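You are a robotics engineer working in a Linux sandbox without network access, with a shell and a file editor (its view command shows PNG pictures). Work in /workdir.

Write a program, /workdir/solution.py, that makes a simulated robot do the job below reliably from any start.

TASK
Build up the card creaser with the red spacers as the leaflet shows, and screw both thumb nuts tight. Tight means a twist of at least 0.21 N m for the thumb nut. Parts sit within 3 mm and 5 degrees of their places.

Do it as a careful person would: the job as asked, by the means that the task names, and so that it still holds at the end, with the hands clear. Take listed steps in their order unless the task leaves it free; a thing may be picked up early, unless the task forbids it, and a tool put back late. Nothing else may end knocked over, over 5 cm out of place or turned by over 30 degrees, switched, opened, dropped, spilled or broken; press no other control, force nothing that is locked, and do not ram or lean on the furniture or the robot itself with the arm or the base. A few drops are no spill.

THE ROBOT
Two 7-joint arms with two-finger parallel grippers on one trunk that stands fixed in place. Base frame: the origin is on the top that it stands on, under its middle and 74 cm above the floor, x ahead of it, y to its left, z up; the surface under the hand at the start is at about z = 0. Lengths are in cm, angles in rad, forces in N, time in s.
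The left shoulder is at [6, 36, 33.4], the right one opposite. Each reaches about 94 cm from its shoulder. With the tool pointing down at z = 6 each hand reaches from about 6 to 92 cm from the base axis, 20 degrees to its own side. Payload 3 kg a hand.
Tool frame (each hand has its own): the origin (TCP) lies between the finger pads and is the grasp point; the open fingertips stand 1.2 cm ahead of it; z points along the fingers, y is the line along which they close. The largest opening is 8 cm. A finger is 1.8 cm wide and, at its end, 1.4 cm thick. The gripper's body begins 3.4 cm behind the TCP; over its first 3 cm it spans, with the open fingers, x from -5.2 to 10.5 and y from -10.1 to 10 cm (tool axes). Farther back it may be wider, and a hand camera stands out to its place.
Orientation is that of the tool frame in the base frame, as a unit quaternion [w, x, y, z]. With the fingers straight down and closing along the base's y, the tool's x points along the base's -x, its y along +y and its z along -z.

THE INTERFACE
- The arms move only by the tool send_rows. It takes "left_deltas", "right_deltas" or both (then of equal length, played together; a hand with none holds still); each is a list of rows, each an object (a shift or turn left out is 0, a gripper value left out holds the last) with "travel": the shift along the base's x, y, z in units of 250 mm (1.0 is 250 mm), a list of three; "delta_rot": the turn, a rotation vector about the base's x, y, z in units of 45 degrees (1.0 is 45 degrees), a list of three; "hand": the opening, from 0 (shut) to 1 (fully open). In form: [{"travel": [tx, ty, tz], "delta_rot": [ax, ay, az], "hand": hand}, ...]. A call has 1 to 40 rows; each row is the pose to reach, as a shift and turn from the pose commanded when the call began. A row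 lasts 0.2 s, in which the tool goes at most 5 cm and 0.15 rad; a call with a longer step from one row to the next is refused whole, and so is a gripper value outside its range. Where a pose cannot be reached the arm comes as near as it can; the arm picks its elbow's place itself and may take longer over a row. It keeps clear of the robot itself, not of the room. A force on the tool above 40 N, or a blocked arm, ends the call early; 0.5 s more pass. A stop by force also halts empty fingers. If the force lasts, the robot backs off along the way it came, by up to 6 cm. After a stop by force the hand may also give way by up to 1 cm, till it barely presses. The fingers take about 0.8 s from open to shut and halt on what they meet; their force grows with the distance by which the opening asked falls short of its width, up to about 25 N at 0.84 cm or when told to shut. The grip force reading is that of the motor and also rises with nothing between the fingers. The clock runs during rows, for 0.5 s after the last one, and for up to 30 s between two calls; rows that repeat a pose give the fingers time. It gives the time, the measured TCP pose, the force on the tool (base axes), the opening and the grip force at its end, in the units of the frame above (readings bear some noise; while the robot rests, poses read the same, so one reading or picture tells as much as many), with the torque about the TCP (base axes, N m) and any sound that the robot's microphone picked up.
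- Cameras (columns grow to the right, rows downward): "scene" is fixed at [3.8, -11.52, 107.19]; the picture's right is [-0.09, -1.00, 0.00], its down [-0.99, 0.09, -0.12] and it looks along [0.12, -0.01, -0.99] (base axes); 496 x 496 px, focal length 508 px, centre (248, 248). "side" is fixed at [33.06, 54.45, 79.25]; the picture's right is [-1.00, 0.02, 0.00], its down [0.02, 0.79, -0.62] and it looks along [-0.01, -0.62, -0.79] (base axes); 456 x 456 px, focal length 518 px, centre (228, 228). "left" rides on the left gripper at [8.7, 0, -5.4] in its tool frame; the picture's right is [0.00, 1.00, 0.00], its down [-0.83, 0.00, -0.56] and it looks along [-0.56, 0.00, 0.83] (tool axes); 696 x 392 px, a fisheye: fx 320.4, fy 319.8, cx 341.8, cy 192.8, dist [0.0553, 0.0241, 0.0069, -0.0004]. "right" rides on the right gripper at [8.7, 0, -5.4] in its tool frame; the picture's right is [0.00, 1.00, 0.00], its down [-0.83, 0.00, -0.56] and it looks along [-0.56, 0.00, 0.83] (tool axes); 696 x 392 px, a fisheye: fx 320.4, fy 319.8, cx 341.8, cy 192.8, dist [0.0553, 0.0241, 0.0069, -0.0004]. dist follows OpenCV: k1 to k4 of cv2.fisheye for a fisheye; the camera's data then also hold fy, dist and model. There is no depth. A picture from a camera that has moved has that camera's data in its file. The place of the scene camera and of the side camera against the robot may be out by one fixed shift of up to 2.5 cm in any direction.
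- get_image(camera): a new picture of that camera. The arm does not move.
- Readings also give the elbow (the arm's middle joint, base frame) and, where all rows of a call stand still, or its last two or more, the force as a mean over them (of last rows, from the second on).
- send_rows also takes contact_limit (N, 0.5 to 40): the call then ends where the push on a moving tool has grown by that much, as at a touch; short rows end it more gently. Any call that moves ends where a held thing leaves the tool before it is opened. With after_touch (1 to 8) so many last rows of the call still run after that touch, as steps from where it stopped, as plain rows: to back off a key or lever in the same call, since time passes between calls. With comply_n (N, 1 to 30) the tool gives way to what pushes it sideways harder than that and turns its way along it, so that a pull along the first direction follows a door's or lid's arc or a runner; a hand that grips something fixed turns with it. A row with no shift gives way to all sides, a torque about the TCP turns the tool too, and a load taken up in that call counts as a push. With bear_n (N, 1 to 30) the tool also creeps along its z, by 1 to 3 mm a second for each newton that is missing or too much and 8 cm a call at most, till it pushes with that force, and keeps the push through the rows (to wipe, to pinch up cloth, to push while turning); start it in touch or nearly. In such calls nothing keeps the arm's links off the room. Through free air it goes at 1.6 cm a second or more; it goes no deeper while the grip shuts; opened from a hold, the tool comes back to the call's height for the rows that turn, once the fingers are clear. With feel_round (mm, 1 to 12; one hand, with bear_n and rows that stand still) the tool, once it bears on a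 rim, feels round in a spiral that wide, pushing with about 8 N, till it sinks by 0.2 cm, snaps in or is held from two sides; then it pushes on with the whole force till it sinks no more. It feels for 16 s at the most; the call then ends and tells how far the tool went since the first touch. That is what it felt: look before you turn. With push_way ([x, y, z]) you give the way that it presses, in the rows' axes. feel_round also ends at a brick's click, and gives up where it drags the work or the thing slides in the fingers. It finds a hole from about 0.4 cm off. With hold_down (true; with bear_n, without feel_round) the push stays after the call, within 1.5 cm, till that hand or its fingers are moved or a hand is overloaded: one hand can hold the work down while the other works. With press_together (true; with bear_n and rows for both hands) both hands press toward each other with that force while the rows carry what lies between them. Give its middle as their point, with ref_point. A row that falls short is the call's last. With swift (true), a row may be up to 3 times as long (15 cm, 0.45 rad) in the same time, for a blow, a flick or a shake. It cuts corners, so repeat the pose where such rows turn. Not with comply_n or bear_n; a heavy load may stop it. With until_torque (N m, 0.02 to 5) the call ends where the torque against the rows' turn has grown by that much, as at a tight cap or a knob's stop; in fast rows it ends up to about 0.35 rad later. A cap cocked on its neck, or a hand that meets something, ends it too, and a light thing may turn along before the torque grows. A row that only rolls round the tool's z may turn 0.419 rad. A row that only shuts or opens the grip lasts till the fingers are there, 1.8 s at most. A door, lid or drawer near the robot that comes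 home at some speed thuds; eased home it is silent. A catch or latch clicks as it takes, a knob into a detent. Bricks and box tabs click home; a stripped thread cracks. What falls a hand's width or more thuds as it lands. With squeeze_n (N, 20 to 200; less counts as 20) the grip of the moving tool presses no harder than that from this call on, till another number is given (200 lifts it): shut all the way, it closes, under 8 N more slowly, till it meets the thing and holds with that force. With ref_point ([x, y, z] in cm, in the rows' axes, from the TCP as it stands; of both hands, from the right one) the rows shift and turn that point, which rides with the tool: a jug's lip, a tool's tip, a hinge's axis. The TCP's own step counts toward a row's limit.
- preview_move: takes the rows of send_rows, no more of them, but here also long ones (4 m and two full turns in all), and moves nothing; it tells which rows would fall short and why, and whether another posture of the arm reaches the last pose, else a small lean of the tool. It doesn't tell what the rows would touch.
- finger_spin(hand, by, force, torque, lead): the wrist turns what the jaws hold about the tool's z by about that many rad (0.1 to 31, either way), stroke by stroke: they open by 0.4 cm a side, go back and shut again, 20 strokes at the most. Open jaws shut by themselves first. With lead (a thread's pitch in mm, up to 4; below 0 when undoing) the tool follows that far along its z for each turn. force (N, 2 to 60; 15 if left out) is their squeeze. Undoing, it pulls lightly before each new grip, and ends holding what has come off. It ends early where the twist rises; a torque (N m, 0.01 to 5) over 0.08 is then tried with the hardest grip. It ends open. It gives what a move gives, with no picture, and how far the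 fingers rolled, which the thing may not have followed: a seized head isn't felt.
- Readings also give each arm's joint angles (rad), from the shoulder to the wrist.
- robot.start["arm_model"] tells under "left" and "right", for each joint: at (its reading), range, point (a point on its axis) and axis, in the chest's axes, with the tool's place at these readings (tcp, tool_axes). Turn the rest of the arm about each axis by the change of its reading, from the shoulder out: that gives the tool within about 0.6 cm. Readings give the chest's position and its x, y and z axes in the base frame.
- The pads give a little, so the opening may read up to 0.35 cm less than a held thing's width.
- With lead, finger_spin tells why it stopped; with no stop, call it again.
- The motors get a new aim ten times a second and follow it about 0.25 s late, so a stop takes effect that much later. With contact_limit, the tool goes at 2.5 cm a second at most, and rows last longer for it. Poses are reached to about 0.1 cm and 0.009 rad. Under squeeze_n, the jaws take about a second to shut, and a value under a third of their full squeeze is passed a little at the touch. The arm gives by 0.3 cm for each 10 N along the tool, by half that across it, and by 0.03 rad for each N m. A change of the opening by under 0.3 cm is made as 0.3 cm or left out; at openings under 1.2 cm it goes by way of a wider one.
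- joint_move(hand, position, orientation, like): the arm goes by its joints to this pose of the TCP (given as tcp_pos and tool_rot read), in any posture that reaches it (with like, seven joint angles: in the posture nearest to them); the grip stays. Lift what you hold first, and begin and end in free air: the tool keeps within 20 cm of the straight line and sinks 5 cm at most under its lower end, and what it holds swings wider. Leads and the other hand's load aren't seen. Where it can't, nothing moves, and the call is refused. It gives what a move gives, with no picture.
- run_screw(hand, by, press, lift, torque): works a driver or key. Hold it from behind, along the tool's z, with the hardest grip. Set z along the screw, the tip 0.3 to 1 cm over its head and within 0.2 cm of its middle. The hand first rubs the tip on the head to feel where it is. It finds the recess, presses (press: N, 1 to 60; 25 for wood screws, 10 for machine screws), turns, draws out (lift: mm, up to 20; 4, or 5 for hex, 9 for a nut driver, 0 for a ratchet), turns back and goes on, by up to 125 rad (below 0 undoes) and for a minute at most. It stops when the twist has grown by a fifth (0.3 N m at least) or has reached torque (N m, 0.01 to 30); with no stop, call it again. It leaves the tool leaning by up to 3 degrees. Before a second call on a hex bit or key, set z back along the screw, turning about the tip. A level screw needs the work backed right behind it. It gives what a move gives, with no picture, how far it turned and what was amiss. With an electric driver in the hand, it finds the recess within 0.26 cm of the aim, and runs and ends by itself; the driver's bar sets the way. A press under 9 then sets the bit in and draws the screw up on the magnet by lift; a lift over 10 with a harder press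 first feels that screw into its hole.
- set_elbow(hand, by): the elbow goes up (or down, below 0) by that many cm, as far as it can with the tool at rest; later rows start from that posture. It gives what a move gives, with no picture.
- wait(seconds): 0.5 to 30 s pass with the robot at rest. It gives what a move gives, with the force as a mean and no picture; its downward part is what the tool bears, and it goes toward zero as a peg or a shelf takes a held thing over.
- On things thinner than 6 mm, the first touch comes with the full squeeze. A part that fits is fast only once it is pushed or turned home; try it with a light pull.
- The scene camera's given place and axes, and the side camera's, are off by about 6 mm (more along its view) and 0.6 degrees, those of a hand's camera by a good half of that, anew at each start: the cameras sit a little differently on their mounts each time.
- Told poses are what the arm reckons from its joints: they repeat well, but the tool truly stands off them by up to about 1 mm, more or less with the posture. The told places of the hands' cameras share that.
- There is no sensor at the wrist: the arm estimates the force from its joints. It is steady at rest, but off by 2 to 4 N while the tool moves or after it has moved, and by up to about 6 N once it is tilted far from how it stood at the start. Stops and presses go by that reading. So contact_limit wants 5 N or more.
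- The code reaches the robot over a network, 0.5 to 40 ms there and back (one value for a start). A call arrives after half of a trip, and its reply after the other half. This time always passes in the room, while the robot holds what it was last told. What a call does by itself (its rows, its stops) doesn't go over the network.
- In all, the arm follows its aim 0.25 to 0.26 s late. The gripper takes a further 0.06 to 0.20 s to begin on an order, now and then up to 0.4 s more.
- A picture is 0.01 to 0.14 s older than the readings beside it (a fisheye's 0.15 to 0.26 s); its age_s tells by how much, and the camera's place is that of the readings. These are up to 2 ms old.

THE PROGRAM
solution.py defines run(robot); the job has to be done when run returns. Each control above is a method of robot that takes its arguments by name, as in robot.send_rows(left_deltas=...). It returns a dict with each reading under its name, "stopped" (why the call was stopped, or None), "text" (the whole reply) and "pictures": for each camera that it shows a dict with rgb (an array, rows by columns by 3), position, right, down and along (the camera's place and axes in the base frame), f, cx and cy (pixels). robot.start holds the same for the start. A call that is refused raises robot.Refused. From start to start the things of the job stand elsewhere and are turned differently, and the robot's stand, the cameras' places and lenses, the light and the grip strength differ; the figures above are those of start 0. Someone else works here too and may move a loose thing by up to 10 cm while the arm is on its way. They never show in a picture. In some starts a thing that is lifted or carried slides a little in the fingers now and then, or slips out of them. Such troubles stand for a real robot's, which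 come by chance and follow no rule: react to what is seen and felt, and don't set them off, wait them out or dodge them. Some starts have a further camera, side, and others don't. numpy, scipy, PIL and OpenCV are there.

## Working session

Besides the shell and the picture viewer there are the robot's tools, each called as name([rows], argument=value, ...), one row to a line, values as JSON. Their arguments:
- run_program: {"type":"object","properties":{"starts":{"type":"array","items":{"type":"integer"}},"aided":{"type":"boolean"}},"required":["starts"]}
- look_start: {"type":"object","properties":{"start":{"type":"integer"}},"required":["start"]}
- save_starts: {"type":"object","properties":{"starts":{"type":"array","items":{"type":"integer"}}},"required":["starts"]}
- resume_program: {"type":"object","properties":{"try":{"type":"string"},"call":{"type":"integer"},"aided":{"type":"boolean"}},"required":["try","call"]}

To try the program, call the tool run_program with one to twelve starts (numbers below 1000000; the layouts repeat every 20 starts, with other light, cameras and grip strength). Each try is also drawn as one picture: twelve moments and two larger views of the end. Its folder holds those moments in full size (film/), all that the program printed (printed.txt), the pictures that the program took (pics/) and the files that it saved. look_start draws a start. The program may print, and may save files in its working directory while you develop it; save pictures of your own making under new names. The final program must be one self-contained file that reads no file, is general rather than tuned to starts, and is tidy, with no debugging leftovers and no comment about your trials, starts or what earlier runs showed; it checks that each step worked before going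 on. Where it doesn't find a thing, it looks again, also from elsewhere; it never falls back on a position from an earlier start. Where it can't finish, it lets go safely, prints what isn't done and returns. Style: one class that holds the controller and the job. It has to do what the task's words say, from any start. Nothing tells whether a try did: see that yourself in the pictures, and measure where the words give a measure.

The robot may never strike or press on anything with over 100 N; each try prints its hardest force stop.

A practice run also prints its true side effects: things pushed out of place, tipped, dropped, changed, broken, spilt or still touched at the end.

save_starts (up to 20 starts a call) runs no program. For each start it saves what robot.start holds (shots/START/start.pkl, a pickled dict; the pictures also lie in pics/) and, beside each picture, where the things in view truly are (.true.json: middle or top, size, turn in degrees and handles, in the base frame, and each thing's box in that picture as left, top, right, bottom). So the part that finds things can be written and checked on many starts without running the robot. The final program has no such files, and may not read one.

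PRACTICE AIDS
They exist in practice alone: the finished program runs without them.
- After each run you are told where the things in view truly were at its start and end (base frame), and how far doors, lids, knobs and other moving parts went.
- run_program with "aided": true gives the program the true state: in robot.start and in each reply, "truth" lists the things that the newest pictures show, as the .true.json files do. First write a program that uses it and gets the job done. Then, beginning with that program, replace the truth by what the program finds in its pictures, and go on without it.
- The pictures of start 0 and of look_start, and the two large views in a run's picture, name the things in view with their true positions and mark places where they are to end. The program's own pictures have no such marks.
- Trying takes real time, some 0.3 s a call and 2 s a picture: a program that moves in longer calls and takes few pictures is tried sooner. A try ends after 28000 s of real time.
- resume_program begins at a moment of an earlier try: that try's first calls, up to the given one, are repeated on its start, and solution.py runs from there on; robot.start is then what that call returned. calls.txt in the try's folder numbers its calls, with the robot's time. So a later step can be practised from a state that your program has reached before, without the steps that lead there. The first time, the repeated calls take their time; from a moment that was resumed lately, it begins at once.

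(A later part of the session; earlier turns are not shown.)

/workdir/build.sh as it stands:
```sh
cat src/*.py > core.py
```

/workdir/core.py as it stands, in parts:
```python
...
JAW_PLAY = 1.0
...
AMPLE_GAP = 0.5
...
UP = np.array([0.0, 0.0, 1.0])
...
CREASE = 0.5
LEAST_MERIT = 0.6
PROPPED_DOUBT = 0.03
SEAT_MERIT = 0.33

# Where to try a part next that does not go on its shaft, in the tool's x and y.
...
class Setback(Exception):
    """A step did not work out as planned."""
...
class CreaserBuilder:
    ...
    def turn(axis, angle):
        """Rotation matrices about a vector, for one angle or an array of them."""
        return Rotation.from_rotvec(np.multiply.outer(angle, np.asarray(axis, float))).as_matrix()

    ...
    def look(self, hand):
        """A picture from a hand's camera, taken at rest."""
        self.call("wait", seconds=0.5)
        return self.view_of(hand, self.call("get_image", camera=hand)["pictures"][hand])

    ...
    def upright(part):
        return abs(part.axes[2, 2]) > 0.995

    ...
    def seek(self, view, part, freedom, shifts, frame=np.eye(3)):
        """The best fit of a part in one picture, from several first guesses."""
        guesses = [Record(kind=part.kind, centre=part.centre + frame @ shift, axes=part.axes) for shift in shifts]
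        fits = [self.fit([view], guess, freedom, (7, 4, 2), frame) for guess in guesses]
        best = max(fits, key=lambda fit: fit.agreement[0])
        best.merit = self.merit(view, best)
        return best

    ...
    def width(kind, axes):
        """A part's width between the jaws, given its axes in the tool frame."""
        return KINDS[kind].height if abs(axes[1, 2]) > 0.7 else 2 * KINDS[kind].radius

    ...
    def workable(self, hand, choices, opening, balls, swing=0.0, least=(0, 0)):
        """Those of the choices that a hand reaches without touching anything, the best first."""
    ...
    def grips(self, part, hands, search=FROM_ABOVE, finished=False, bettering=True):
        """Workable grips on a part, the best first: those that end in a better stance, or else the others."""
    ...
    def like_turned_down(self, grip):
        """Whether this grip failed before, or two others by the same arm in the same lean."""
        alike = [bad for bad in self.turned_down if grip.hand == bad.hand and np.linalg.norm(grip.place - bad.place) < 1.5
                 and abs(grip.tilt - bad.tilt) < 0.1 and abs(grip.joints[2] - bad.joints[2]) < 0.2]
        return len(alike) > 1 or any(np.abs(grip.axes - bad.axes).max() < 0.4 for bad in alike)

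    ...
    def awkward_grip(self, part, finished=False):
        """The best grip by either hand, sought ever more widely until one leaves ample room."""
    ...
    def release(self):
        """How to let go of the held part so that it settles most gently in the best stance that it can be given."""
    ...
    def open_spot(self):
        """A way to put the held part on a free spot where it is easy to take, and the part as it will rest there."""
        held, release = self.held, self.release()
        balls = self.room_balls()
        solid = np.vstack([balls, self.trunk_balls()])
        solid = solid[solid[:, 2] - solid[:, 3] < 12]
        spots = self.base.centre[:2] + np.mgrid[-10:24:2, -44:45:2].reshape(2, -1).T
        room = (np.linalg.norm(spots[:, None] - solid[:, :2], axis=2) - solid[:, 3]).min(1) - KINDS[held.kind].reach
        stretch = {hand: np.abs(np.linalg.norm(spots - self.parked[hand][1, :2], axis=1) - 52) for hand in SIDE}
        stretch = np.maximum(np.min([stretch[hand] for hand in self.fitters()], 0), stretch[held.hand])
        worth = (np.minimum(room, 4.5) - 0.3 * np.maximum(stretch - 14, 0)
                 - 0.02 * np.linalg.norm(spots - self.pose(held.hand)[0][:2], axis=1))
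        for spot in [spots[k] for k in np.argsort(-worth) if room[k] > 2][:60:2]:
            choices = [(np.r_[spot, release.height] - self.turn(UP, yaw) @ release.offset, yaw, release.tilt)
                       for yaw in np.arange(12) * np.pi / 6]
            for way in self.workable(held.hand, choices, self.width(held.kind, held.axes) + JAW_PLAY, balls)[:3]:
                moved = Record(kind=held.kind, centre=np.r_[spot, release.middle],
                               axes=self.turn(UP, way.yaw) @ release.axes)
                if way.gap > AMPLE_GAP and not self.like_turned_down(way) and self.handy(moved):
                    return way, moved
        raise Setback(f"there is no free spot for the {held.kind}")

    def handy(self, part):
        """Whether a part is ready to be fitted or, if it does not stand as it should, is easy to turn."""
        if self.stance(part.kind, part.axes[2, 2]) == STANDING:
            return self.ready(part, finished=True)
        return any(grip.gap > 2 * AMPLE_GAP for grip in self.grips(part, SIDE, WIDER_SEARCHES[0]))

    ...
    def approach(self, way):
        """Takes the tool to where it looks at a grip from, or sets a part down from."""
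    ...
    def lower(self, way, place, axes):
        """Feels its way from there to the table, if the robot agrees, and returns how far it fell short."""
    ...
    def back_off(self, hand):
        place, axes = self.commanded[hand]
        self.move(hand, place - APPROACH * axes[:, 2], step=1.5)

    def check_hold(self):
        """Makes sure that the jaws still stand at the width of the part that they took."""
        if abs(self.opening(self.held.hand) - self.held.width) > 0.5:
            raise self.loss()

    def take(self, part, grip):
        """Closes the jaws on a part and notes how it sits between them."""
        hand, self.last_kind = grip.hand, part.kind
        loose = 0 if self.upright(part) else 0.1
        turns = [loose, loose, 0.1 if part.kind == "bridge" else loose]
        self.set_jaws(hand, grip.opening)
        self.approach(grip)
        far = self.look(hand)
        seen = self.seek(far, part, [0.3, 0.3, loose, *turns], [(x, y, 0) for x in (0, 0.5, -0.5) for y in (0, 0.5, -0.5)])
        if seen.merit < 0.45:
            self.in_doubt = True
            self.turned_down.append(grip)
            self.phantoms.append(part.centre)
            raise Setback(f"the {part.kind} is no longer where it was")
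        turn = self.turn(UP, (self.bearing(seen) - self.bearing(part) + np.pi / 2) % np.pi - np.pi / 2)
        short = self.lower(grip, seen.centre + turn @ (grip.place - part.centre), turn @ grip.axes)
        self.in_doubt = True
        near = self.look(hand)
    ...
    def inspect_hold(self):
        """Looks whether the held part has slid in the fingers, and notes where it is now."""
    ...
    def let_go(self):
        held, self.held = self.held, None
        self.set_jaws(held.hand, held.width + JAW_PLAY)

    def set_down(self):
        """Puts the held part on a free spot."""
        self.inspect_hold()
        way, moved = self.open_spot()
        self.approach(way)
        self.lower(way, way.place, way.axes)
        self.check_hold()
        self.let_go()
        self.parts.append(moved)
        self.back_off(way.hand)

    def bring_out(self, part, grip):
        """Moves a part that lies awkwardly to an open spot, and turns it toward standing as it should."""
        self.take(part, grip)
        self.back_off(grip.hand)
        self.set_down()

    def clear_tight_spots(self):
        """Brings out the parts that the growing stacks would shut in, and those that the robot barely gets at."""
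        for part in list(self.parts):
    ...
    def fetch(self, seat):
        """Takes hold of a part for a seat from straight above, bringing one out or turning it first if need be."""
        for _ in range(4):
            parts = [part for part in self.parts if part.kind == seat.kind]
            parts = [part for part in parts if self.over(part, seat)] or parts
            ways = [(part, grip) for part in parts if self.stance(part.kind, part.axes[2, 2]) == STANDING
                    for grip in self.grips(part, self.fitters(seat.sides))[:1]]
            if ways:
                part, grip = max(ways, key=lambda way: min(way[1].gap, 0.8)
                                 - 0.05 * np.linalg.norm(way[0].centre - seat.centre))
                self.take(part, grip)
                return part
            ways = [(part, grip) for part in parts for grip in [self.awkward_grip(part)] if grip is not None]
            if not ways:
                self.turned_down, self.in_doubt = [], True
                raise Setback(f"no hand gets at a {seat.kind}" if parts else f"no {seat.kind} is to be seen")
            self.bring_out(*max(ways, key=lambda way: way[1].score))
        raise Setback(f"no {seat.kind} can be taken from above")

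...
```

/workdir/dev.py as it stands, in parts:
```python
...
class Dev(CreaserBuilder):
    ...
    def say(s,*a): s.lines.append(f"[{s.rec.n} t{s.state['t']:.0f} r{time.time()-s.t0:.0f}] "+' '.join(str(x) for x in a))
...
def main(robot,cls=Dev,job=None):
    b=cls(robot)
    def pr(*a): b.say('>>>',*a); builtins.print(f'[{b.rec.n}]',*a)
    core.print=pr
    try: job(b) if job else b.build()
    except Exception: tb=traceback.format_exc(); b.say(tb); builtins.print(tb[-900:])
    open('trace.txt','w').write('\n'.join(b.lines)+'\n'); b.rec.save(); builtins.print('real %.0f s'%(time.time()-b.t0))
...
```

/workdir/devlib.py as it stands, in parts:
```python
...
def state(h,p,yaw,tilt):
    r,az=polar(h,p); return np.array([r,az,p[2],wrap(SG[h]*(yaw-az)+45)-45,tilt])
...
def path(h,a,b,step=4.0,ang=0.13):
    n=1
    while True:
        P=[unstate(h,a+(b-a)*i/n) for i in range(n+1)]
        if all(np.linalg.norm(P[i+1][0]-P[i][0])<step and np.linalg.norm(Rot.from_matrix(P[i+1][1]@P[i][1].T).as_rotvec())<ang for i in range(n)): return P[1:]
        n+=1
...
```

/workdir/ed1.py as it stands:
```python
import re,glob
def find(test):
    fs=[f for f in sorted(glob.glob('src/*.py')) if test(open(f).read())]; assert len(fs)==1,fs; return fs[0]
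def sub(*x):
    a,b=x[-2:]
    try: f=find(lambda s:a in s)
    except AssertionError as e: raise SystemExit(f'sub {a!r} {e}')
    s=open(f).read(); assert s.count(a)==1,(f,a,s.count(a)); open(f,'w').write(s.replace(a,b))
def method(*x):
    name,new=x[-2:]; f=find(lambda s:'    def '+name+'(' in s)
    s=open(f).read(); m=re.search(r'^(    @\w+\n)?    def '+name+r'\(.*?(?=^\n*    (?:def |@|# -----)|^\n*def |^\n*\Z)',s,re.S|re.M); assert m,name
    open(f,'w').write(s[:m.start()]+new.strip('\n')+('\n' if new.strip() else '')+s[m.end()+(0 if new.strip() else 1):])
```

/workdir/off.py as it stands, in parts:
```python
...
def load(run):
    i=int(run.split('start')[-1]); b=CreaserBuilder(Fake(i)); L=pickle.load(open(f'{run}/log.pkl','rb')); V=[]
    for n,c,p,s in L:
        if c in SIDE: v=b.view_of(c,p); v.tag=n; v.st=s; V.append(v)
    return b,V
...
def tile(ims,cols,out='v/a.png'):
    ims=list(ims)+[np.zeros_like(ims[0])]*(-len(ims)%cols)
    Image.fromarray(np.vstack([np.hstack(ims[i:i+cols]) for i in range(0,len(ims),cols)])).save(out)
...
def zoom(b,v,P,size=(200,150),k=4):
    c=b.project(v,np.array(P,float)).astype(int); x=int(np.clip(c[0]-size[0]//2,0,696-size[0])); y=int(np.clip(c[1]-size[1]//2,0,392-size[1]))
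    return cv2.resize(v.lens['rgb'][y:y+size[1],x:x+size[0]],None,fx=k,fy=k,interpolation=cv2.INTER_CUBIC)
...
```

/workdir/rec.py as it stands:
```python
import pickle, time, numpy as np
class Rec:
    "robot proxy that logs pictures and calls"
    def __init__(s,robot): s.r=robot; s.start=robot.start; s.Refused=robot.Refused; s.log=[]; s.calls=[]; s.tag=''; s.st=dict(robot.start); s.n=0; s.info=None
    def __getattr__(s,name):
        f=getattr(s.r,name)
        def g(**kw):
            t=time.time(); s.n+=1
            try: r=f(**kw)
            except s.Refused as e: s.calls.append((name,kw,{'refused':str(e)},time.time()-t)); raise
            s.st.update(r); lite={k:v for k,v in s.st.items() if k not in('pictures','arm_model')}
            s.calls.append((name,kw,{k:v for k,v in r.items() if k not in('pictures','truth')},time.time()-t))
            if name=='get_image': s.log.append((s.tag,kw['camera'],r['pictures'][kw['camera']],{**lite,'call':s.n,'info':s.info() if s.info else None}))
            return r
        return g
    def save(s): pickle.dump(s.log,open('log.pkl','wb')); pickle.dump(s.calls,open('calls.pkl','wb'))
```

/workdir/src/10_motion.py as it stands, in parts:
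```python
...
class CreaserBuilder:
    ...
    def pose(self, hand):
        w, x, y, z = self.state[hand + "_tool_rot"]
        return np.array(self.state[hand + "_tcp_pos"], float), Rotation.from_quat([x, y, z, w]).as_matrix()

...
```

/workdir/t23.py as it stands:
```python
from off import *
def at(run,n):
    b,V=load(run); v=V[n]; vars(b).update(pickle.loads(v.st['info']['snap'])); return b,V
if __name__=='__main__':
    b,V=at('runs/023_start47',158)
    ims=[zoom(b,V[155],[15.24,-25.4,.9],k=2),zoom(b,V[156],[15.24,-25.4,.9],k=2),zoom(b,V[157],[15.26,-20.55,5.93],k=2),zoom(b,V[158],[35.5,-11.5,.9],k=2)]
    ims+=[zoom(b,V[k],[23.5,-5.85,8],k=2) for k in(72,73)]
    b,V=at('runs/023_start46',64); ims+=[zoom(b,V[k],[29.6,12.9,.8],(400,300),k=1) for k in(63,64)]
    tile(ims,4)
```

```bash
cd /workdir; export OMP_NUM_THREADS=1; cat > t32.py <<'E'
from t23 import *
b,V=load('runs/031_start9')
def near(c): return min(V,key=lambda v:abs(v.st['call']-c))
ims=[]
for c in (78,160,239,132,208,318,421,393):
    v=near(c); P=np.array(v.st[v.hand+'_tcp_pos'])-[0,0,.6]; ims.append(cv2.resize(zoom(b,v,P,(140,140),1),None,fx=2.6,fy=2.6,interpolation=cv2.INTER_CUBIC))
tile(ims,4)
for run in('runs/031_start8','runs/031_start1'):
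    b,V=at(run,-1); b.state.update(V[-1].st); r=b.release(); print(np.degrees(r.tilt),r.height,r.axes[2,2])
    w=b.workable; h=b.handy; log=[]
    def W(*a,**k):
        x=w(*a,**k)
        if len(a[1])==12: log.append(round(max([y.gap for y in x],default=-1),1))
        return x
    def H(p): log.append('h%.1f'%max([g.gap for g in b.grips(p,SIDE,WIDER_SEARCHES[0])],default=-1)); return False
    b.workable=W; b.handy=H
    try: b.open_spot()
    except Setback: print(*log)
E
python t32.py
```

```text
52.0 2.073443869919755 2.8522198566932576e-16
0.1 -1 0.9 h-1.0 0.4 0.2 0.9 h0.5 h-1.0 -1 -1 0.7 h-1.0 h-1.0 -1 0.6 h0.2 0.6 h-1.0 0.6 h-1.0 0.4 0.3 0.1 0.3 0.4 -1 -1 2.0 h-1.0 1.2 h-1.0 -1 -1 1.0 h-1.0 -1 1.4 h-1.0 h-1.0 h-1.0 0.1 -1 -1
52.0 2.073443869919755 -1.372770630738881e-16
-1 0.3 0.2 0.4 0.1 0.1 0.1 1.0 h-1.0 0.6 h-1.0 0.3 0.3 0.9 h-1.0 0.4 0.3 0.2 0.7 h0.6 -1 0.2 0.2 -1 0.1 -1 -1 0.2 -1 -1 -1 1.0 h-1.0 h-1.0 1.0 h-1.0 1.0 h-1.0
```

View /workdir/v/a.png

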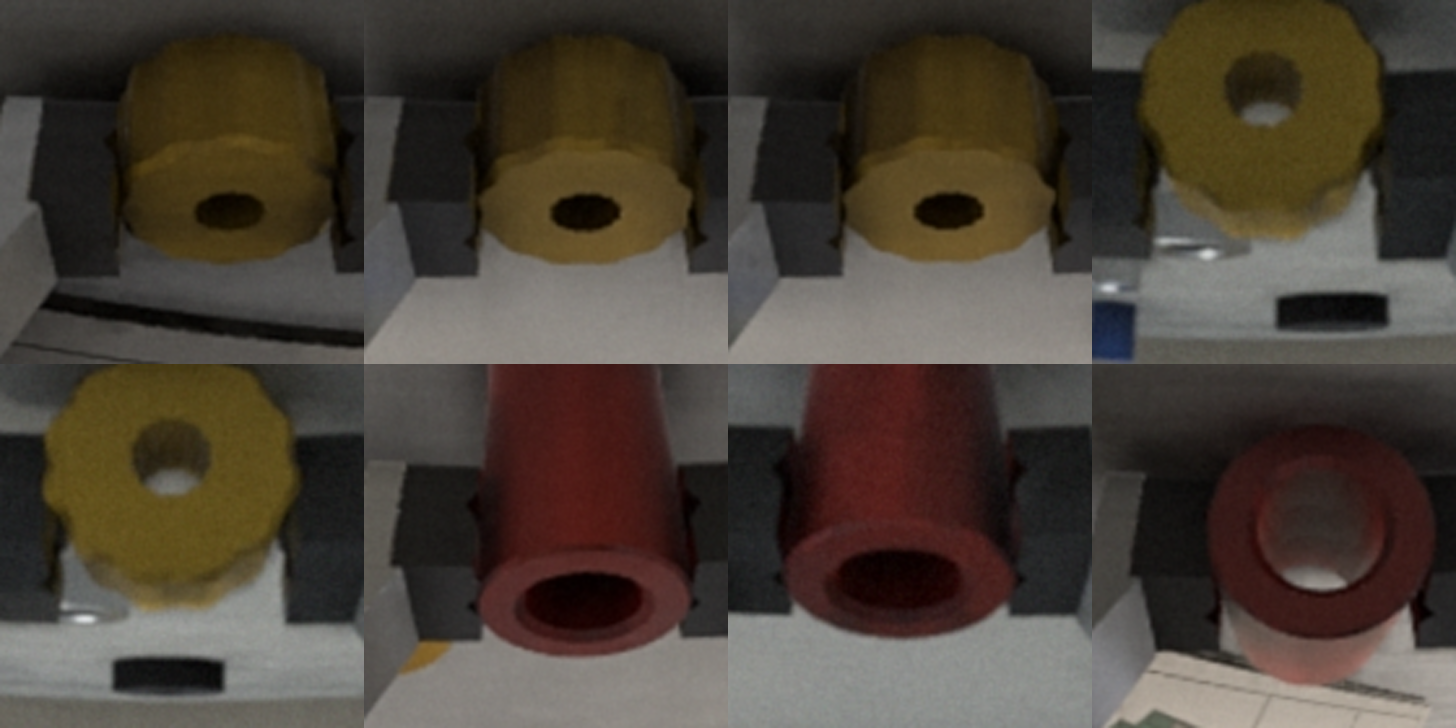

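```bash
cd /workdir; export OMP_NUM_THREADS=1; cat > ed11.py <<'E'
from ed1 import *
sub('''        for spot in [spots[k] for k in np.argsort(-worth) if room[k] > 2][:60:2]:
''','''        makeshifts = []
        for spot in [spots[k] for k in np.argsort(-worth) if room[k] > 2][:80:2]:
''')
sub('''            for way in self.workable(held.hand, choices, self.width(held.kind, held.axes) + JAW_PLAY, balls)[:3]:
''','''            ways = self.workable(held.hand, choices, held.width + JAW_PLAY, balls)
            for way in [way for way in ways if not self.like_turned_down(way)][:4]:
''')
sub('''                if way.gap > AMPLE_GAP and not self.like_turned_down(way) and self.handy(moved):
                    return way, moved
        raise Setback(f"there is no free spot for the {held.kind}")
''','''                if way.gap > AMPLE_GAP and self.handy(moved):
                    return way, moved
                makeshifts.append((way, moved))
        if not makeshifts:
            self.turned_down = []
            raise Setback(f"there is no free spot for the {held.kind}")
        return max(makeshifts, key=lambda makeshift: makeshift[0].gap)
''')
sub('grip.gap > 2 * AMPLE_GAP for grip','grip.gap > AMPLE_GAP for grip')
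method('set_down','''
    def set_down(self):
        """Puts the held part on a free spot and looks where it has come to rest."""
        self.inspect_hold()
        way, moved = self.open_spot()
        self.approach(way)
        self.lower(way, way.place, way.axes)
        self.check_hold()
        self.let_go()
        self.parts.append(moved)
        self.back_off(way.hand)
        shifts = [(x, y, 0) for x in np.linspace(-1.8, 1.8, 7) for y in (0, 0.6, -0.6)]
        turning = 0.1 * (moved.kind == "bridge" or not self.upright(moved))
        seen = self.seek(self.look(way.hand), moved, [0.3, 0.3, 0, 0, 0, turning], shifts, self.turn(UP, way.yaw))
        if seen.merit > LEAST_MERIT:
            moved.centre, moved.axes = seen.centre, seen.axes
        else:
            self.in_doubt = True
''')
sub('''            self.bring_out(*max(ways, key=lambda way: way[1].score))
''','''            self.bring_out(*max(ways, key=lambda way: way[1].score))
''')
E
python ed11.py; sh build.sh; grep -n "in_doubt" core.py
```

```text
132:        self.in_doubt = True
264:        self.in_doubt = True
1133:            self.in_doubt = True
1139:        self.in_doubt = True
1159:        self.in_doubt = False
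1198:            self.in_doubt = True
1232:                self.turned_down, self.in_doubt = [], True
1348:        self.in_doubt = True
1360:        seat.filled, self.in_doubt = True, False
1377:        self.in_doubt = False
1403:                if self.in_doubt:
```

```bash
cd /workdir; export OMP_NUM_THREADS=1; cat > ed12.py <<'E'
from ed1 import *
sub('''        if seen.merit > LEAST_MERIT:
            moved.centre, moved.axes = seen.centre, seen.axes
        else:
            self.in_doubt = True
''','''        if seen.merit < CLOSE_MERIT:
            self.in_doubt = True
            raise Setback(f"the {moved.kind} is not where it was put")
        moved.centre, moved.axes = seen.centre, seen.axes
''')
sub('if seen.merit < 0.45:','if seen.merit < CLOSE_MERIT:')
sub('''LEAST_MERIT = 0.6
PROPPED_DOUBT = 0.03
SEAT_MERIT = 0.33
''','''# The least merit of a part in a survey, from close by and on its seat, and what is taken off for an unusual pose.
LEAST_MERIT, CLOSE_MERIT, SEAT_MERIT = 0.6, 0.45, 0.33
PROPPED_DOUBT = 0.03
''')
E
python ed12.py; sh build.sh; cat > exp10.py <<'E'
from dev import *
class T(Dev):
    flipped=False
    def fill(s,seat):
        if seat.kind=='bridge' and not s.flipped:
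            s.flipped=True; p=min((p for p in s.parts if p.kind=='nut'),key=lambda p:np.linalg.norm(p.centre-[35,0,0])); p.axes=p.axes*[1,-1,-1]; s.say('FLIP FOR REAL')
            for _ in range(2):
                g=s.awkward_grip(p); s.bring_out(p,g); p=s.parts[-1]
        super().fill(seat)
E
cat > solution.py <<'E'
import sys; sys.path.insert(0,'/workdir')
import dev,exp10
def run(robot): dev.main(robot,exp10.T)
E
```

```text
(no output)
```

run_program(starts=[60,67,75,77,78,79,70,71])

```text
start 60: the program ran to its end; ended at 1434 s after 891 calls; force stops 0; side effects: none; picture: runs/032_start60/film.png
truly, at the start (base frame, cm): steel collar middle [15.7, 0.8, 0.6], turned 99.0 degrees; creasing wheel middle [17.5, 22.4, 0.8], turned 59.0 degrees; long spacer middle [38.2, 26.4, 2.4], turned -80.0 degrees; creasing wheel middle [32.6, 14.7, 0.8], turned -110.0 degrees; steel collar middle [33.4, -7.4, 0.6], turned 88.0 degrees; steel collar middle [25.2, 13.5, 0.6], turned 100.0 degrees; rubber roller middle [40.4, -9.9, 0.8], turned -103.0 degrees; long spacer middle [29.6, -45.7, 2.4], turned 34.0 degrees; rubber roller middle [30.6, -14.4, 0.8], turned 89.0 degrees; steel collar middle [9.5, -24.1, 0.6], turned -140.0 degrees; shaft bridge middle [35.4, -23.8, 0.5], turned 29.0 degrees; thumb nut middle [13.7, -14.2, 0.9], turned -8.0 degrees; thumb nut middle [33.0, -36.5, 0.9], turned -2.0 degrees; creaser leaflet middle [57.3, -10.5, 13.3], turned -90.0 degrees; short spacer middle [25.0, -35.0, 1.6], turned -90.0 degrees
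truly, at the end (base frame, cm): steel collar middle [23.5, -5.9, 2.0], turned -96.0 degrees; creasing wheel middle [23.5, -0.1, 9.8], turned 75.0 degrees; long spacer middle [23.5, -0.2, 6.6], turned -79.0 degrees; creasing wheel middle [23.5, -0.2, 3.4], turned -110.0 degrees; steel collar middle [23.5, -0.2, 2.0], turned 58.0 degrees; steel collar middle [23.5, -0.1, 11.2], turned 72.0 degrees; rubber roller middle [23.5, -5.9, 9.8], turned -44.0 degrees; long spacer middle [23.5, -5.9, 6.6], turned -148.0 degrees; rubber roller middle [23.5, -5.8, 3.4], turned 105.0 degrees; steel collar middle [23.5, -5.9, 11.2], turned 47.0 degrees; shaft bridge middle [23.5, -3.0, 12.4], turned 90.0 degrees; thumb nut middle [23.5, -5.9, 13.8], turned 78.0 degrees; thumb nut middle [23.5, -0.2, 13.8], turned -45.0 degrees
[422] Setback: the collar is not between the fingers.
[583] Setback: the nut is not between the fingers.
[782] Setback: the nut slides over the thread, so it is upside down.
[891] The creaser is built and both nuts are tight.
real 1734 s

start 67: the program ran to its end; ended at 1362 s after 768 calls; force stops 0; side effects: none; picture: runs/032_start67/film.png
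truly, at the start (base frame, cm): steel collar middle [35.2, 0.4, 0.6], turned 132.0 degrees; creasing wheel middle [7.5, 23.0, 0.8], turned 152.0 degrees; long spacer middle [28.5, 34.3, 2.4], turned 3.0 degrees; creasing wheel middle [22.6, 16.7, 0.8], turned 154.0 degrees; steel collar middle [38.2, 25.6, 0.6], turned 30.0 degrees; steel collar middle [37.1, -8.3, 0.6], turned 160.0 degrees; rubber roller middle [5.9, -13.0, 0.8], turned -68.0 degrees; long spacer middle [40.9, -44.5, 2.4], turned 70.0 degrees; rubber roller middle [10.6, -0.3, 0.8], turned 140.0 degrees; steel collar middle [41.9, -17.8, 0.6], turned 115.0 degrees; shaft bridge middle [33.2, -26.0, 0.5], turned 127.0 degrees; thumb nut middle [36.0, -13.8, 0.9], turned -5.0 degrees; thumb nut middle [15.2, -25.4, 0.9], turned 73.0 degrees; creaser leaflet middle [57.0, -7.3, 13.3], turned -89.0 degrees
truly, at the end (base frame, cm): steel collar middle [23.5, -0.1, 2.0], turned 103.0 degrees; creasing wheel middle [23.5, -0.2, 9.8], turned 153.0 degrees; long spacer middle [23.5, -5.9, 6.6], turned -78.0 degrees; creasing wheel middle [23.5, -0.2, 3.4], turned 138.0 degrees; steel collar middle [23.5, -5.8, 11.2], turned 30.0 degrees; steel collar middle [23.5, -5.9, 2.0], turned -172.0 degrees; rubber roller middle [23.5, -5.8, 9.8], turned 105.0 degrees; long spacer middle [23.5, -0.2, 6.6], turned 147.0 degrees; rubber roller middle [23.5, -5.8, 3.4], turned -174.0 degrees; steel collar middle [23.5, -0.1, 11.2], turned -170.0 degrees; shaft bridge middle [23.5, -3.0, 12.4], turned 90.0 degrees; thumb nut middle [23.5, -0.2, 13.8], turned -37.0 degrees; thumb nut middle [23.5, -5.9, 13.8], turned 140.0 degrees
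[74] Setback: the right arm has no clear way to [13.  5.  6.].
[182] Setback: the roller slipped out of the fingers.
[364] Setback: the wheel slipped out of the fingers.
[592] Setback: the nut slipped out of the fingers.
[768] The creaser is built and both nuts are tight.
real 1648 s

start 75: the program ran to its end; ended at 1304 s after 711 calls; force stops 0; side effects: none; picture: runs/032_start75/film.png
truly, at the start (base frame, cm): steel collar middle [32.5, -13.2, 0.6], turned 74.0 degrees; creasing wheel middle [20.1, 39.2, 0.8], turned -106.0 degrees; long spacer middle [15.5, 21.0, 2.4], turned 144.0 degrees; creasing wheel middle [31.7, 34.0, 0.8], turned 111.0 degrees; steel collar middle [43.4, -6.0, 0.6], turned -71.0 degrees; steel collar middle [35.0, -5.0, 0.6], turned -62.0 degrees; rubber roller middle [11.8, -18.5, 0.8], turned -30.0 degrees; long spacer middle [26.4, -28.0, 2.4], turned 52.0 degrees; rubber roller middle [42.0, -28.9, 0.8], turned 104.0 degrees; steel collar middle [26.5, -22.0, 0.6], turned -175.0 degrees; shaft bridge middle [13.6, 2.7, 0.5], turned 65.0 degrees; thumb nut middle [31.3, 7.8, 0.9], turned 178.0 degrees; thumb nut middle [36.0, 3.1, 0.9], turned -165.0 degrees; creaser leaflet middle [58.6, -11.1, 13.3], turned -87.0 degrees
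truly, at the end (base frame, cm): steel collar middle [23.5, -5.9, 2.0], turned 71.0 degrees; creasing wheel middle [23.5, -0.2, 9.8], turned -166.0 degrees; long spacer middle [23.5, -0.1, 6.6], turned 113.0 degrees; creasing wheel middle [23.5, -0.1, 3.4], turned 31.0 degrees; steel collar middle [23.5, -0.1, 11.2], turned 4.0 degrees; steel collar middle [23.5, -0.2, 2.0], turned -92.0 degrees; rubber roller middle [23.5, -5.9, 9.8], turned -75.0 degrees; long spacer middle [23.5, -5.9, 6.6], turned 51.0 degrees; rubber roller middle [23.5, -5.8, 3.4], turned 46.0 degrees; steel collar middle [23.5, -5.9, 11.2], turned -163.0 degrees; shaft bridge middle [23.5, -3.0, 12.4], turned -90.0 degrees; thumb nut middle [23.5, -0.1, 13.8], turned 78.0 degrees; thumb nut middle [23.5, -5.8, 13.8], turned 132.0 degrees
[539] Setback: the nut is not between the fingers.
[711] The creaser is built and both nuts are tight.
real 1630 s

start 77: the program ran to its end; ended at 1281 s after 716 calls; force stops 0; side effects: none; picture: runs/032_start77/film.png
truly, at the start (base frame, cm): steel collar middle [29.7, 9.7, 0.6], turned -66.0 degrees; creasing wheel middle [11.9, -10.0, 0.8], turned 84.0 degrees; long spacer middle [20.6, 14.6, 2.4], turned 45.0 degrees; creasing wheel middle [34.6, 18.5, 0.8], turned 124.0 degrees; steel collar middle [31.6, -15.2, 0.6], turned -82.0 degrees; steel collar middle [36.2, -24.1, 0.6], turned 118.0 degrees; rubber roller middle [35.1, -46.8, 0.8], turned 178.0 degrees; long spacer middle [41.1, -18.2, 2.4], turned -58.0 degrees; rubber roller middle [34.3, 1.6, 0.8], turned 150.0 degrees; steel collar middle [37.3, 11.1, 0.6], turned -91.0 degrees; shaft bridge middle [8.1, 10.3, 0.5], turned 104.0 degrees; thumb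 nut middle [41.8, -12.2, 0.9], turned -120.0 degrees; thumb nut middle [3.5, -10.7, 0.9], turned 110.0 degrees; creaser leaflet middle [56.4, -5.1, 13.3], turned -91.0 degrees; short spacer middle [25.0, 29.0, 1.6], turned -90.0 degrees; short spacer middle [25.0, -35.0, 1.6], turned -90.0 degrees
truly, at the end (base frame, cm): steel collar middle [23.5, -0.2, 2.0], turned -78.0 degrees; creasing wheel middle [23.5, -0.1, 9.8], turned 9.0 degrees; long spacer middle [23.5, -0.1, 6.6], turned 31.0 degrees; creasing wheel middle [23.5, -0.1, 3.4], turned 124.0 degrees; steel collar middle [23.5, -5.9, 2.0], turned -7.0 degrees; steel collar middle [23.5, -5.9, 11.2], turned 134.0 degrees; rubber roller middle [23.5, -5.9, 9.8], turned -78.0 degrees; long spacer middle [23.5, -5.9, 6.6], turned 2.0 degrees; rubber roller middle [23.5, -5.8, 3.4], turned 179.0 degrees; steel collar middle [23.5, -0.2, 11.2], turned -136.0 degrees; shaft bridge middle [23.4, -3.1, 12.4], turned -90.0 degrees; thumb nut middle [23.5, -0.1, 13.8], turned -83.0 degrees; thumb nut middle [23.5, -5.8, 13.8], turned -153.0 degrees
[450] Setback: the left arm has no clear way to [ 8. 11.  8.].
[529] Setback: the nut slides over the thread, so it is upside down.
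[716] The creaser is built and both nuts are tight.
real 1681 s

start 78: the program ran to its end; ended at 1332 s after 779 calls; force stops 0; side effects: none; picture: runs/032_start78/film.png
truly, at the start (base frame, cm): steel collar middle [29.2, 10.2, 0.6], turned -13.0 degrees; creasing wheel middle [10.0, 12.8, 0.8], turned 152.0 degrees; long spacer middle [35.5, 16.0, 2.4], turned 167.0 degrees; creasing wheel middle [44.8, 20.8, 0.8], turned 169.0 degrees; steel collar middle [38.9, -30.2, 0.6], turned -73.0 degrees; steel collar middle [12.6, 4.1, 0.6], turned -179.0 degrees; rubber roller middle [37.9, -18.6, 0.8], turned -123.0 degrees; long spacer middle [14.5, -23.5, 2.4], turned -128.0 degrees; rubber roller middle [26.1, -27.6, 0.8], turned 75.0 degrees; steel collar middle [3.1, -19.0, 0.6], turned 75.0 degrees; shaft bridge middle [31.3, -5.4, 0.5], turned 113.0 degrees; thumb nut middle [42.7, 0.3, 0.9], turned 7.0 degrees; thumb nut middle [10.3, -12.4, 0.9], turned 155.0 degrees; creaser leaflet middle [58.3, -6.3, 13.3], turned -88.0 degrees; short spacer middle [25.0, -45.0, 1.6], turned -90.0 degrees
truly, at the end (base frame, cm): steel collar middle [23.5, -10.1, 11.2], turned 2.0 degrees; creasing wheel middle [23.5, -10.1, 9.8], turned 32.0 degrees; long spacer middle [23.5, -10.1, 6.6], turned 152.0 degrees; creasing wheel middle [23.5, -10.1, 3.4], turned 99.0 degrees; steel collar middle [23.5, -15.8, 2.0], turned -54.0 degrees; steel collar middle [23.5, -10.1, 2.0], turned -142.0 degrees; rubber roller middle [23.5, -15.8, 3.4], turned -123.0 degrees; long spacer middle [23.5, -15.9, 6.6], turned -142.0 degrees; rubber roller middle [23.5, -15.8, 9.8], turned 0.0 degrees; steel collar middle [23.5, -15.8, 11.2], turned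 -89.0 degrees; shaft bridge middle [23.6, -12.9, 12.4], turned -90.0 degrees; thumb nut middle [23.5, -15.8, 13.8], turned -101.0 degrees; thumb nut middle [23.5, -10.1, 13.8], turned -27.0 degrees
[391] Setback: the collar is no longer where it was.
[600] Setback: the nut slides over the thread, so it is upside down.
[779] The creaser is built and both nuts are tight.
real 1699 s

start 79: the program ran to its end; ended at 1309 s after 755 calls; force stops 0; side effects: none; picture: runs/032_start79/film.png
truly, at the start (base frame, cm): steel collar middle [4.2, 21.7, 0.6], turned 2.0 degrees; creasing wheel middle [13.9, 8.7, 0.8], turned 133.0 degrees; long spacer middle [20.4, 39.0, 2.4], turned -86.0 degrees; creasing wheel middle [31.0, 36.2, 0.8], turned -5.0 degrees; steel collar middle [30.1, 22.9, 0.6], turned -4.0 degrees; steel collar middle [36.8, -16.6, 0.6], turned -99.0 degrees; rubber roller middle [14.5, -13.2, 0.8], turned 90.0 degrees; long spacer middle [28.9, -32.0, 2.4], turned 105.0 degrees; rubber roller middle [40.6, -34.8, 0.8], turned 148.0 degrees; steel collar middle [32.0, -2.0, 0.6], turned -76.0 degrees; shaft bridge middle [36.5, 9.6, 0.5], turned 21.0 degrees; thumb nut middle [37.2, -22.0, 0.9], turned -84.0 degrees; thumb nut middle [13.7, -0.8, 0.9], turned 74.0 degrees; creaser leaflet middle [57.4, -1.0, 13.3], turned -88.0 degrees; short spacer middle [25.0, 39.0, 1.6], turned -90.0 degrees
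truly, at the end (base frame, cm): steel collar middle [23.5, 4.1, 11.2], turned -58.0 degrees; creasing wheel middle [23.5, 9.8, 9.8], turned -40.0 degrees; long spacer middle [23.5, 4.2, 6.6], turned 34.0 degrees; creasing wheel middle [23.5, 9.9, 3.4], turned -170.0 degrees; steel collar middle [23.5, 4.2, 2.0], turned -23.0 degrees; steel collar middle [23.5, 9.9, 11.2], turned -69.0 degrees; rubber roller middle [23.5, 4.2, 3.4], turned 119.0 degrees; long spacer middle [23.5, 9.8, 6.6], turned 180.0 degrees; rubber roller middle [23.5, 4.2, 9.8], turned -152.0 degrees; steel collar middle [23.5, 9.9, 2.0], turned -121.0 degrees; shaft bridge middle [23.5, 6.9, 12.4], turned -90.0 degrees; thumb nut middle [23.5, 9.8, 13.8], turned -151.0 degrees; thumb nut middle [23.5, 4.2, 13.8], turned -111.0 degrees
[580] Setback: the nut slides over the thread, so it is upside down.
[755] The creaser is built and both nuts are tight.
real 1716 s

start 70: the program ran to its end; ended at 1412 s after 822 calls; force stops 0; side effects: none; picture: runs/032_start70/film.png
truly, at the start (base frame, cm): steel collar middle [22.3, -12.7, 0.6], turned 174.0 degrees; creasing wheel middle [16.5, 21.4, 0.8], turned 153.0 degrees; long spacer middle [23.7, 32.7, 2.4], turned 28.0 degrees; creasing wheel middle [39.1, 33.5, 0.8], turned 155.0 degrees; steel collar middle [31.5, 38.3, 0.6], turned 176.0 degrees; steel collar middle [35.5, -4.8, 0.6], turned -46.0 degrees; rubber roller middle [13.3, -7.0, 0.8], turned 34.0 degrees; long spacer middle [14.9, 11.1, 2.4], turned 165.0 degrees; rubber roller middle [31.2, -12.8, 0.8], turned -105.0 degrees; steel collar middle [40.7, -8.2, 0.6], turned -101.0 degrees; shaft bridge middle [36.7, 8.9, 0.5], turned -11.0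 degrees; thumb nut middle [34.4, 2.9, 0.9], turned -88.0 degrees; thumb nut middle [26.9, -19.8, 0.9], turned -120.0 degrees; creaser leaflet middle [58.5, 13.0, 13.3], turned -87.0 degrees; short spacer middle [25.0, -25.0, 1.6], turned -90.0 degrees
truly, at the end (base frame, cm): steel collar middle [23.5, 4.2, 2.0], turned -140.0 degrees; creasing wheel middle [23.5, 9.9, 3.4], turned 92.0 degrees; long spacer middle [23.5, 4.2, 6.6], turned 16.0 degrees; creasing wheel middle [23.5, 9.8, 9.8], turned 125.0 degrees; steel collar middle [23.5, 4.2, 11.2], turned 162.0 degrees; steel collar middle [23.5, 9.8, 2.0], turned -38.0 degrees; rubber roller middle [23.5, 4.1, 9.8], turned -85.0 degrees; long spacer middle [23.5, 9.8, 6.6], turned 135.0 degrees; rubber roller middle [23.5, 4.1, 3.4], turned -105.0 degrees; steel collar middle [23.5, 9.9, 11.2], turned -71.0 degrees; shaft bridge middle [23.6, 7.0, 12.4], turned -90.0 degrees; thumb nut middle [23.5, 4.1, 13.8], turned -4.0 degrees; thumb nut middle [23.5, 9.9, 13.8], turned 172.0 degrees
[130] Setback: the collar is not between the fingers.
[683] Setback: the nut slides over the thread, so it is upside down.
[822] The creaser is built and both nuts are tight.
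real 1712 s

start 71: the program ran to its end; ended at 1490 s after 849 calls; force stops 0; side effects: none; picture: runs/032_start71/film.png
truly, at the start (base frame, cm): steel collar middle [36.8, 5.3, 0.6], turned 71.0 degrees; creasing wheel middle [5.9, 14.2, 0.8], turned -52.0 degrees; long spacer middle [32.4, 19.4, 2.4], turned -1.0 degrees; creasing wheel middle [35.7, -4.4, 0.8], turned 109.0 degrees; steel collar middle [10.9, 2.1, 0.6], turned -26.0 degrees; steel collar middle [12.9, -4.9, 0.6], turned 96.0 degrees; rubber roller middle [27.5, -24.8, 0.8], turned -136.0 degrees; long spacer middle [17.3, -15.8, 2.4], turned 104.0 degrees; rubber roller middle [37.6, -17.2, 0.8], turned 37.0 degrees; steel collar middle [14.0, -23.3, 0.6], turned 11.0 degrees; shaft bridge middle [9.8, -12.6, 0.5], turned 134.0 degrees; thumb nut middle [36.6, 34.8, 0.9], turned -138.0 degrees; thumb nut middle [16.7, 11.0, 0.9], turned -165.0 degrees; creaser leaflet middle [55.9, -2.7, 13.3], turned -89.0 degrees
truly, at the end (base frame, cm): steel collar middle [23.5, -5.8, 2.0], turned 138.0 degrees; creasing wheel middle [23.5, -0.2, 9.8], turned 8.0 degrees; long spacer middle [23.5, -5.9, 6.6], turned -15.0 degrees; creasing wheel middle [23.5, -0.2, 3.4], turned -152.0 degrees; steel collar middle [23.5, -0.1, 11.2], turned -25.0 degrees; steel collar middle [23.5, -0.2, 2.0], turned 36.0 degrees; rubber roller middle [23.5, -5.9, 9.8], turned -122.0 degrees; long spacer middle [23.5, -0.2, 6.6], turned 105.0 degrees; rubber roller middle [23.5, -5.8, 3.4], turned -34.0 degrees; steel collar middle [23.5, -5.9, 11.2], turned 56.0 degrees; shaft bridge middle [23.5, -3.0, 12.4], turned 89.0 degrees; thumb nut middle [23.5, -0.2, 13.8], turned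 113.0 degrees; thumb nut middle [23.5, -5.9, 13.8], turned 159.0 degrees
[171] Setback: the collar is not between the fingers.
[240] Setback: the wheel slipped out of the fingers.
[682] Setback: the nut slides over the thread, so it is upside down.
[849] The creaser is built and both nuts are tight.
real 1818 s
```

```bash
cd /workdir; export OMP_NUM_THREADS=1; grep -h -B5 -E ">>> Setback: .*(not between|no longer|clear way)" runs/032_start*/trace.txt | grep -v -E "SEAT|  ON |inspect_hold" | sed -E 's/ +/ /g; s/ r[0-9]+\]/]/' | cut -c1-170; grep -h -E "SOUND|passed its limit" runs/032_start*/trace.txt | cut -c1-150
```

```text
[409 t541] PICK collar [ 9.49 -24.07 0.6 ] right [68. 48.] gap 0.1 guard 0.4 up 1.0
[416 t550] seek take 89 [ 9.5 -24.13 0.6 ] d [ 0.12 -0.68 0. ] rot [0. 0. 0.] [0.62] 0.62
[421 t557] fit take [89, 90] [ 9.49 -24.17 0.44] d [-0.12 -0.4 -1.63] rot [0. 0. 0.] [0.63 0.9 ]
[422 t558] >>> Setback: the collar is not between the fingers.
--
[568 t731] SETDOWN [ 16.12 -17.07 1.4 ] up 0.0
[570 t731] PICK nut [ 16.12 -17.07 1.4 ] left [151. 35.] gap 0.7 guard 1.2 up 0.0
[577 t741] seek take 113 [ 16.05 -17.09 0.91] d [-0.63 -0.24 -4.92] rot [-1.4 -4.1 -0.8] [0.8] 0.8
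[579 t746] send_rows STOP stopped in row 19 (left hand): the force on the tool changed by as muc [ 15.88 -17.04 1.5 ] [-1.2, 4.2, 1.4] open 3.73
[582 t748] fit take [113, 114] [ 16.04 -17.09 0.93] d [-0.11 0.01 0.23] rot [ 1.5 -0.6 0.2] [0.75 0.22]
[583 t749] >>> Setback: the nut is not between the fingers.
--
[68 t83] SURVEY [23.48 -3.02 0.7 ] {'r0': [0.1, -0.2, -0.6], 'r1': [0.2, -0.1, 0.6], 'l0': [0.1, 0.3, 0.2], 'l1': [0.1, 0.0, 0.1]} missing set() nut15.2,-25.4/0.99 nut36.
[73 t92] PICK roller [10.62 -0.36 0.8 ] right [68. 48.] gap 0.3 guard 0.3 up 1.0
[74 t99] >>> Setback: the right arm has no clear way to [13. 5. 6.].
--
[118 t160] PICK collar [ 22.34 -12.61 0.6 ] left [255. 0.] gap 2.7 guard 7.7 up 1.0
[125 t171] seek take 29 [ 22.34 -12.71 0.6 ] d [-0.03 -0.93 0. ] rot [0. 0. 0.] [0.64] 0.64
[129 t176] fit take [29, 30] [ 22.34 -12.71 0.6 ] d [-0. -0.01 -0.02] rot [0. 0. 0.] [0.64 0. ]
[129 t176] fit take [30] [ 22.21 -12.65 0.57] d [-1.29 0.56 -0.32] rot [0. 0. 0.] [0.04]
[130 t178] >>> Setback: the collar is not between the fingers.
--
[159 t204] PICK collar [36.75 5.3 0.6 ] left [315. 0.] gap 1.8 guard inf up 1.0
[166 t214] seek take 36 [36.75 5.34 0.6 ] d [0.03 0.39 0. ] rot [0. 0. 0.] [0.88] 0.88
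[170 t219] fit take [36, 37] [36.76 5.34 0.59] d [ 0.05 -0.06 -0.11] rot [0. 0. 0.] [0.88 0.04]
[170 t219] fit take [37] [36.75 5.32 0.61] d [-0.1 -0.17 0.25] rot [0. 0. 0.] [0.06]
[171 t221] >>> Setback: the collar is not between the fingers.
--
[526 t722] SETDOWN [38. 1.63 1.4 ] up 0.0
[526 t722] PICK nut [38. 1.63 1.4 ] right [ 91. -20.] gap 1.0 guard inf up 0.0
[534 t733] seek take 116 [38.07 1.53 1.4 ] d [ 0.7 -0.95 -0.01] rot [-0.1 -2.5 2.7] [0.88] 0.88
[538 t738] fit take [116, 117] [38.08 1.56 1.38] d [ 0.05 0.26 -0.22] rot [0.2 0.4 0.4] [0.86 0.62]
[538 t738] fit take [117] [38.13 0.92 1.43] d [ 0.53 -6.41 0.57] rot [ -3.4 -11.6 -0.4] [0.39]
[539 t740] >>> Setback: the nut is not between the fingers.
--
[435 t591] held [ 0.37 -0.01 0.76] open 2.69
[448 t608] seek set_down 99 [ 37.51 -13.02 0.9 ] d [0.04 0.85 0. ] rot [-0. 0. -0.] [0.73] 0.73
[448 t608] SETDOWN [ 37.51 -13.02 0.9 ] up 1.0
[449 t608] PICK bridge [ 8.09 10.28 0.5 ] left [104. -20.] gap 0.5 guard 0.5 up 1.0
[450 t609] >>> Setback: the left arm has no clear way to [ 8. 11. 8.].
--
[385 t513] PICK collar [ 3.17 -18.94 0.6 ] left [45. 24.] gap 0.9 guard 0.9 up 1.0
[391 t527] seek take 85 [ 3.07 -18.97 0.6 ] d [-1.08 -0.32 0. ] rot [0. 0. 0.] [0.31] 0.31
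[391 t527] >>> Setback: the collar is no longer where it was.
```

```bash
cd /workdir; export OMP_NUM_THREADS=1; cat > t33.py <<'E'
from t23 import *
ims=[]
for run,ns,P in [(60,(89,90),[9.5,-24.1,.6]),(60,(113,114),[16,-17.1,1]),(70,(29,30),[22.3,-12.7,.6]),(71,(36,37),[36.8,5.3,.6]),(75,(116,117),[38,1.5,1.4]),(78,(85,84),[3.1,-19,.6])]:
    b,V=at(f'runs/032_start{run}',ns[0])
    ims+=[cv2.resize(zoom(b,V[n],P,(260,200),1),None,fx=1.4,fy=1.4,interpolation=cv2.INTER_CUBIC) for n in ns]
tile(ims,4)
E
python t33.py; sed -n '/FLIP FOR/,+32p' runs/032_start60/trace.txt | grep -v "fit " | sed -E 's/ +/ /g; s/ r[0-9]+\]/]/' | cut -c1-150 | head -16; grep -A12 "PICK collar \[  9.49" runs/032_start60/trace.txt | sed -E 's/ +/ /g; s/ r[0-9]+\]/]/' | cut -c1-150 | head -24
```

```text
[543 t695] FLIP FOR REAL
[543 t695] PICK nut [ 13.66 -14.21 0.9 ] left [262. -18.] gap 1.2 guard 5.0 up -1.0
[548 t706] seek take 108 [ 13.65 -14.22 0.9 ] d [-0.11 -0.02 0. ] rot [0. 0. 0.] [0.91] 0.91
[555 t714] held [ 0.67 -0.01 0.58] open 2.74
[568 t731] seek set_down 112 [ 16.12 -17.07 1.4 ] d [6.1 2.72 0. ] rot [ 0. -0. 0.7] [0.91] 0.91
[568 t731] SETDOWN [ 16.12 -17.07 1.4 ] up 0.0
[570 t731] PICK nut [ 16.12 -17.07 1.4 ] left [151. 35.] gap 0.7 guard 1.2 up 0.0
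[577 t741] seek take 113 [ 16.05 -17.09 0.91] d [-0.63 -0.24 -4.92] rot [-1.4 -4.1 -0.8] [0.8] 0.8
[579 t746] send_rows STOP stopped in row 19 (left hand): the force on the tool changed by as muc [ 15.88 -17.04 1.5 ] [-1.2, 4.2, 1.4] open 3.73
[583 t749] >>> Setback: the nut is not between the fingers.
[607 t785] SURVEY [23.45 -3. 0.7 ] {'r0': [-0.1, -0.1, -0.2], 'r1': [0.2, -0.6, 0.8], 'l0': [0.2, 0.3, 0.5], 'l1': [-0.1, 0.1, 0.2]} missing set() sho
[610 t785] PICK bridge [ 35.38 -23.79 0.5 ] left [209. 0.] gap 3.1 guard 16.1 up 1.0
[614 t802] seek take 121 [ 35.36 -23.83 0.5 ] d [-0.28 -0.41 0. ] rot [ 0. 0. -0.1] [0.85] 0.85
[621 t809] held [-0.04 0.01 0.89] open 2.97
[629 t821] ON bridge (0, 1) [23.45 -3.02 13.27] err [-0.01 -0.74 0.39]
[637 t830] SEAT bridge ([-0.5, -0.2, 0.8], [0.7, 0.71], 0.71)
[409 t541] PICK collar [ 9.49 -24.07 0.6 ] right [68. 48.] gap 0.1 guard 0.4 up 1.0
[416 t550] seek take 89 [ 9.5 -24.13 0.6 ] d [ 0.12 -0.68 0. ] rot [0. 0. 0.] [0.62] 0.62
[421 t557] fit take [89, 90] [ 9.49 -24.17 0.44] d [-0.12 -0.4 -1.63] rot [0. 0. 0.] [0.63 0.9 ]
[422 t558] >>> Setback: the collar is not between the fingers.
[445 t594] SURVEY [23.45 -3. 0.7 ] {'r0': [-0.1, -0.1, -0.2], 'r1': [0.2, -0.6, 0.8], 'l0': [0.2, 0.3, 0.5], 'l1': [-0.1, 0.1, 0.2]} missing set() nut
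[486 t615] PICK collar [ 9.48 -24.09 0.6 ] right [68. 51.] gap 0.2 guard 0.6 up 1.0
[493 t629] seek take 97 [ 9.5 -24.13 0.6 ] d [ 0.14 -0.43 0. ] rot [0. 0. 0.] [0.66] 0.66
[497 t634] fit take [97, 98] [ 9.47 -24.17 0.45] d [-0.24 -0.36 -1.47] rot [0. 0. 0.] [0.71 0.88]
[497 t634] fit take [98] [ 9.47 -24.16 0.4 ] d [-0.02 0.05 -0.52] rot [0. 0. 0.] [0.85]
[500 t636] fit take [99] [ 9.45 -24.16 0.45] d [-0.37 0.17 0. ] rot [0. 0. 0.] [0.87]
[500 t636] held [-0.84 0.02 1.33] open 2.71
[503 t639] fit inspect_hold [100] [ 11.55 -19.11 4.84] d [0. 0.24 0.09] rot [-0. -0.3 0. ] [0.8]
[513 t654] seek set_down 101 [ 35.55 -11.03 0.6 ] d [0.25 0.97 0. ] rot [ 0. -0. 0.] [0.59] 0.59
```

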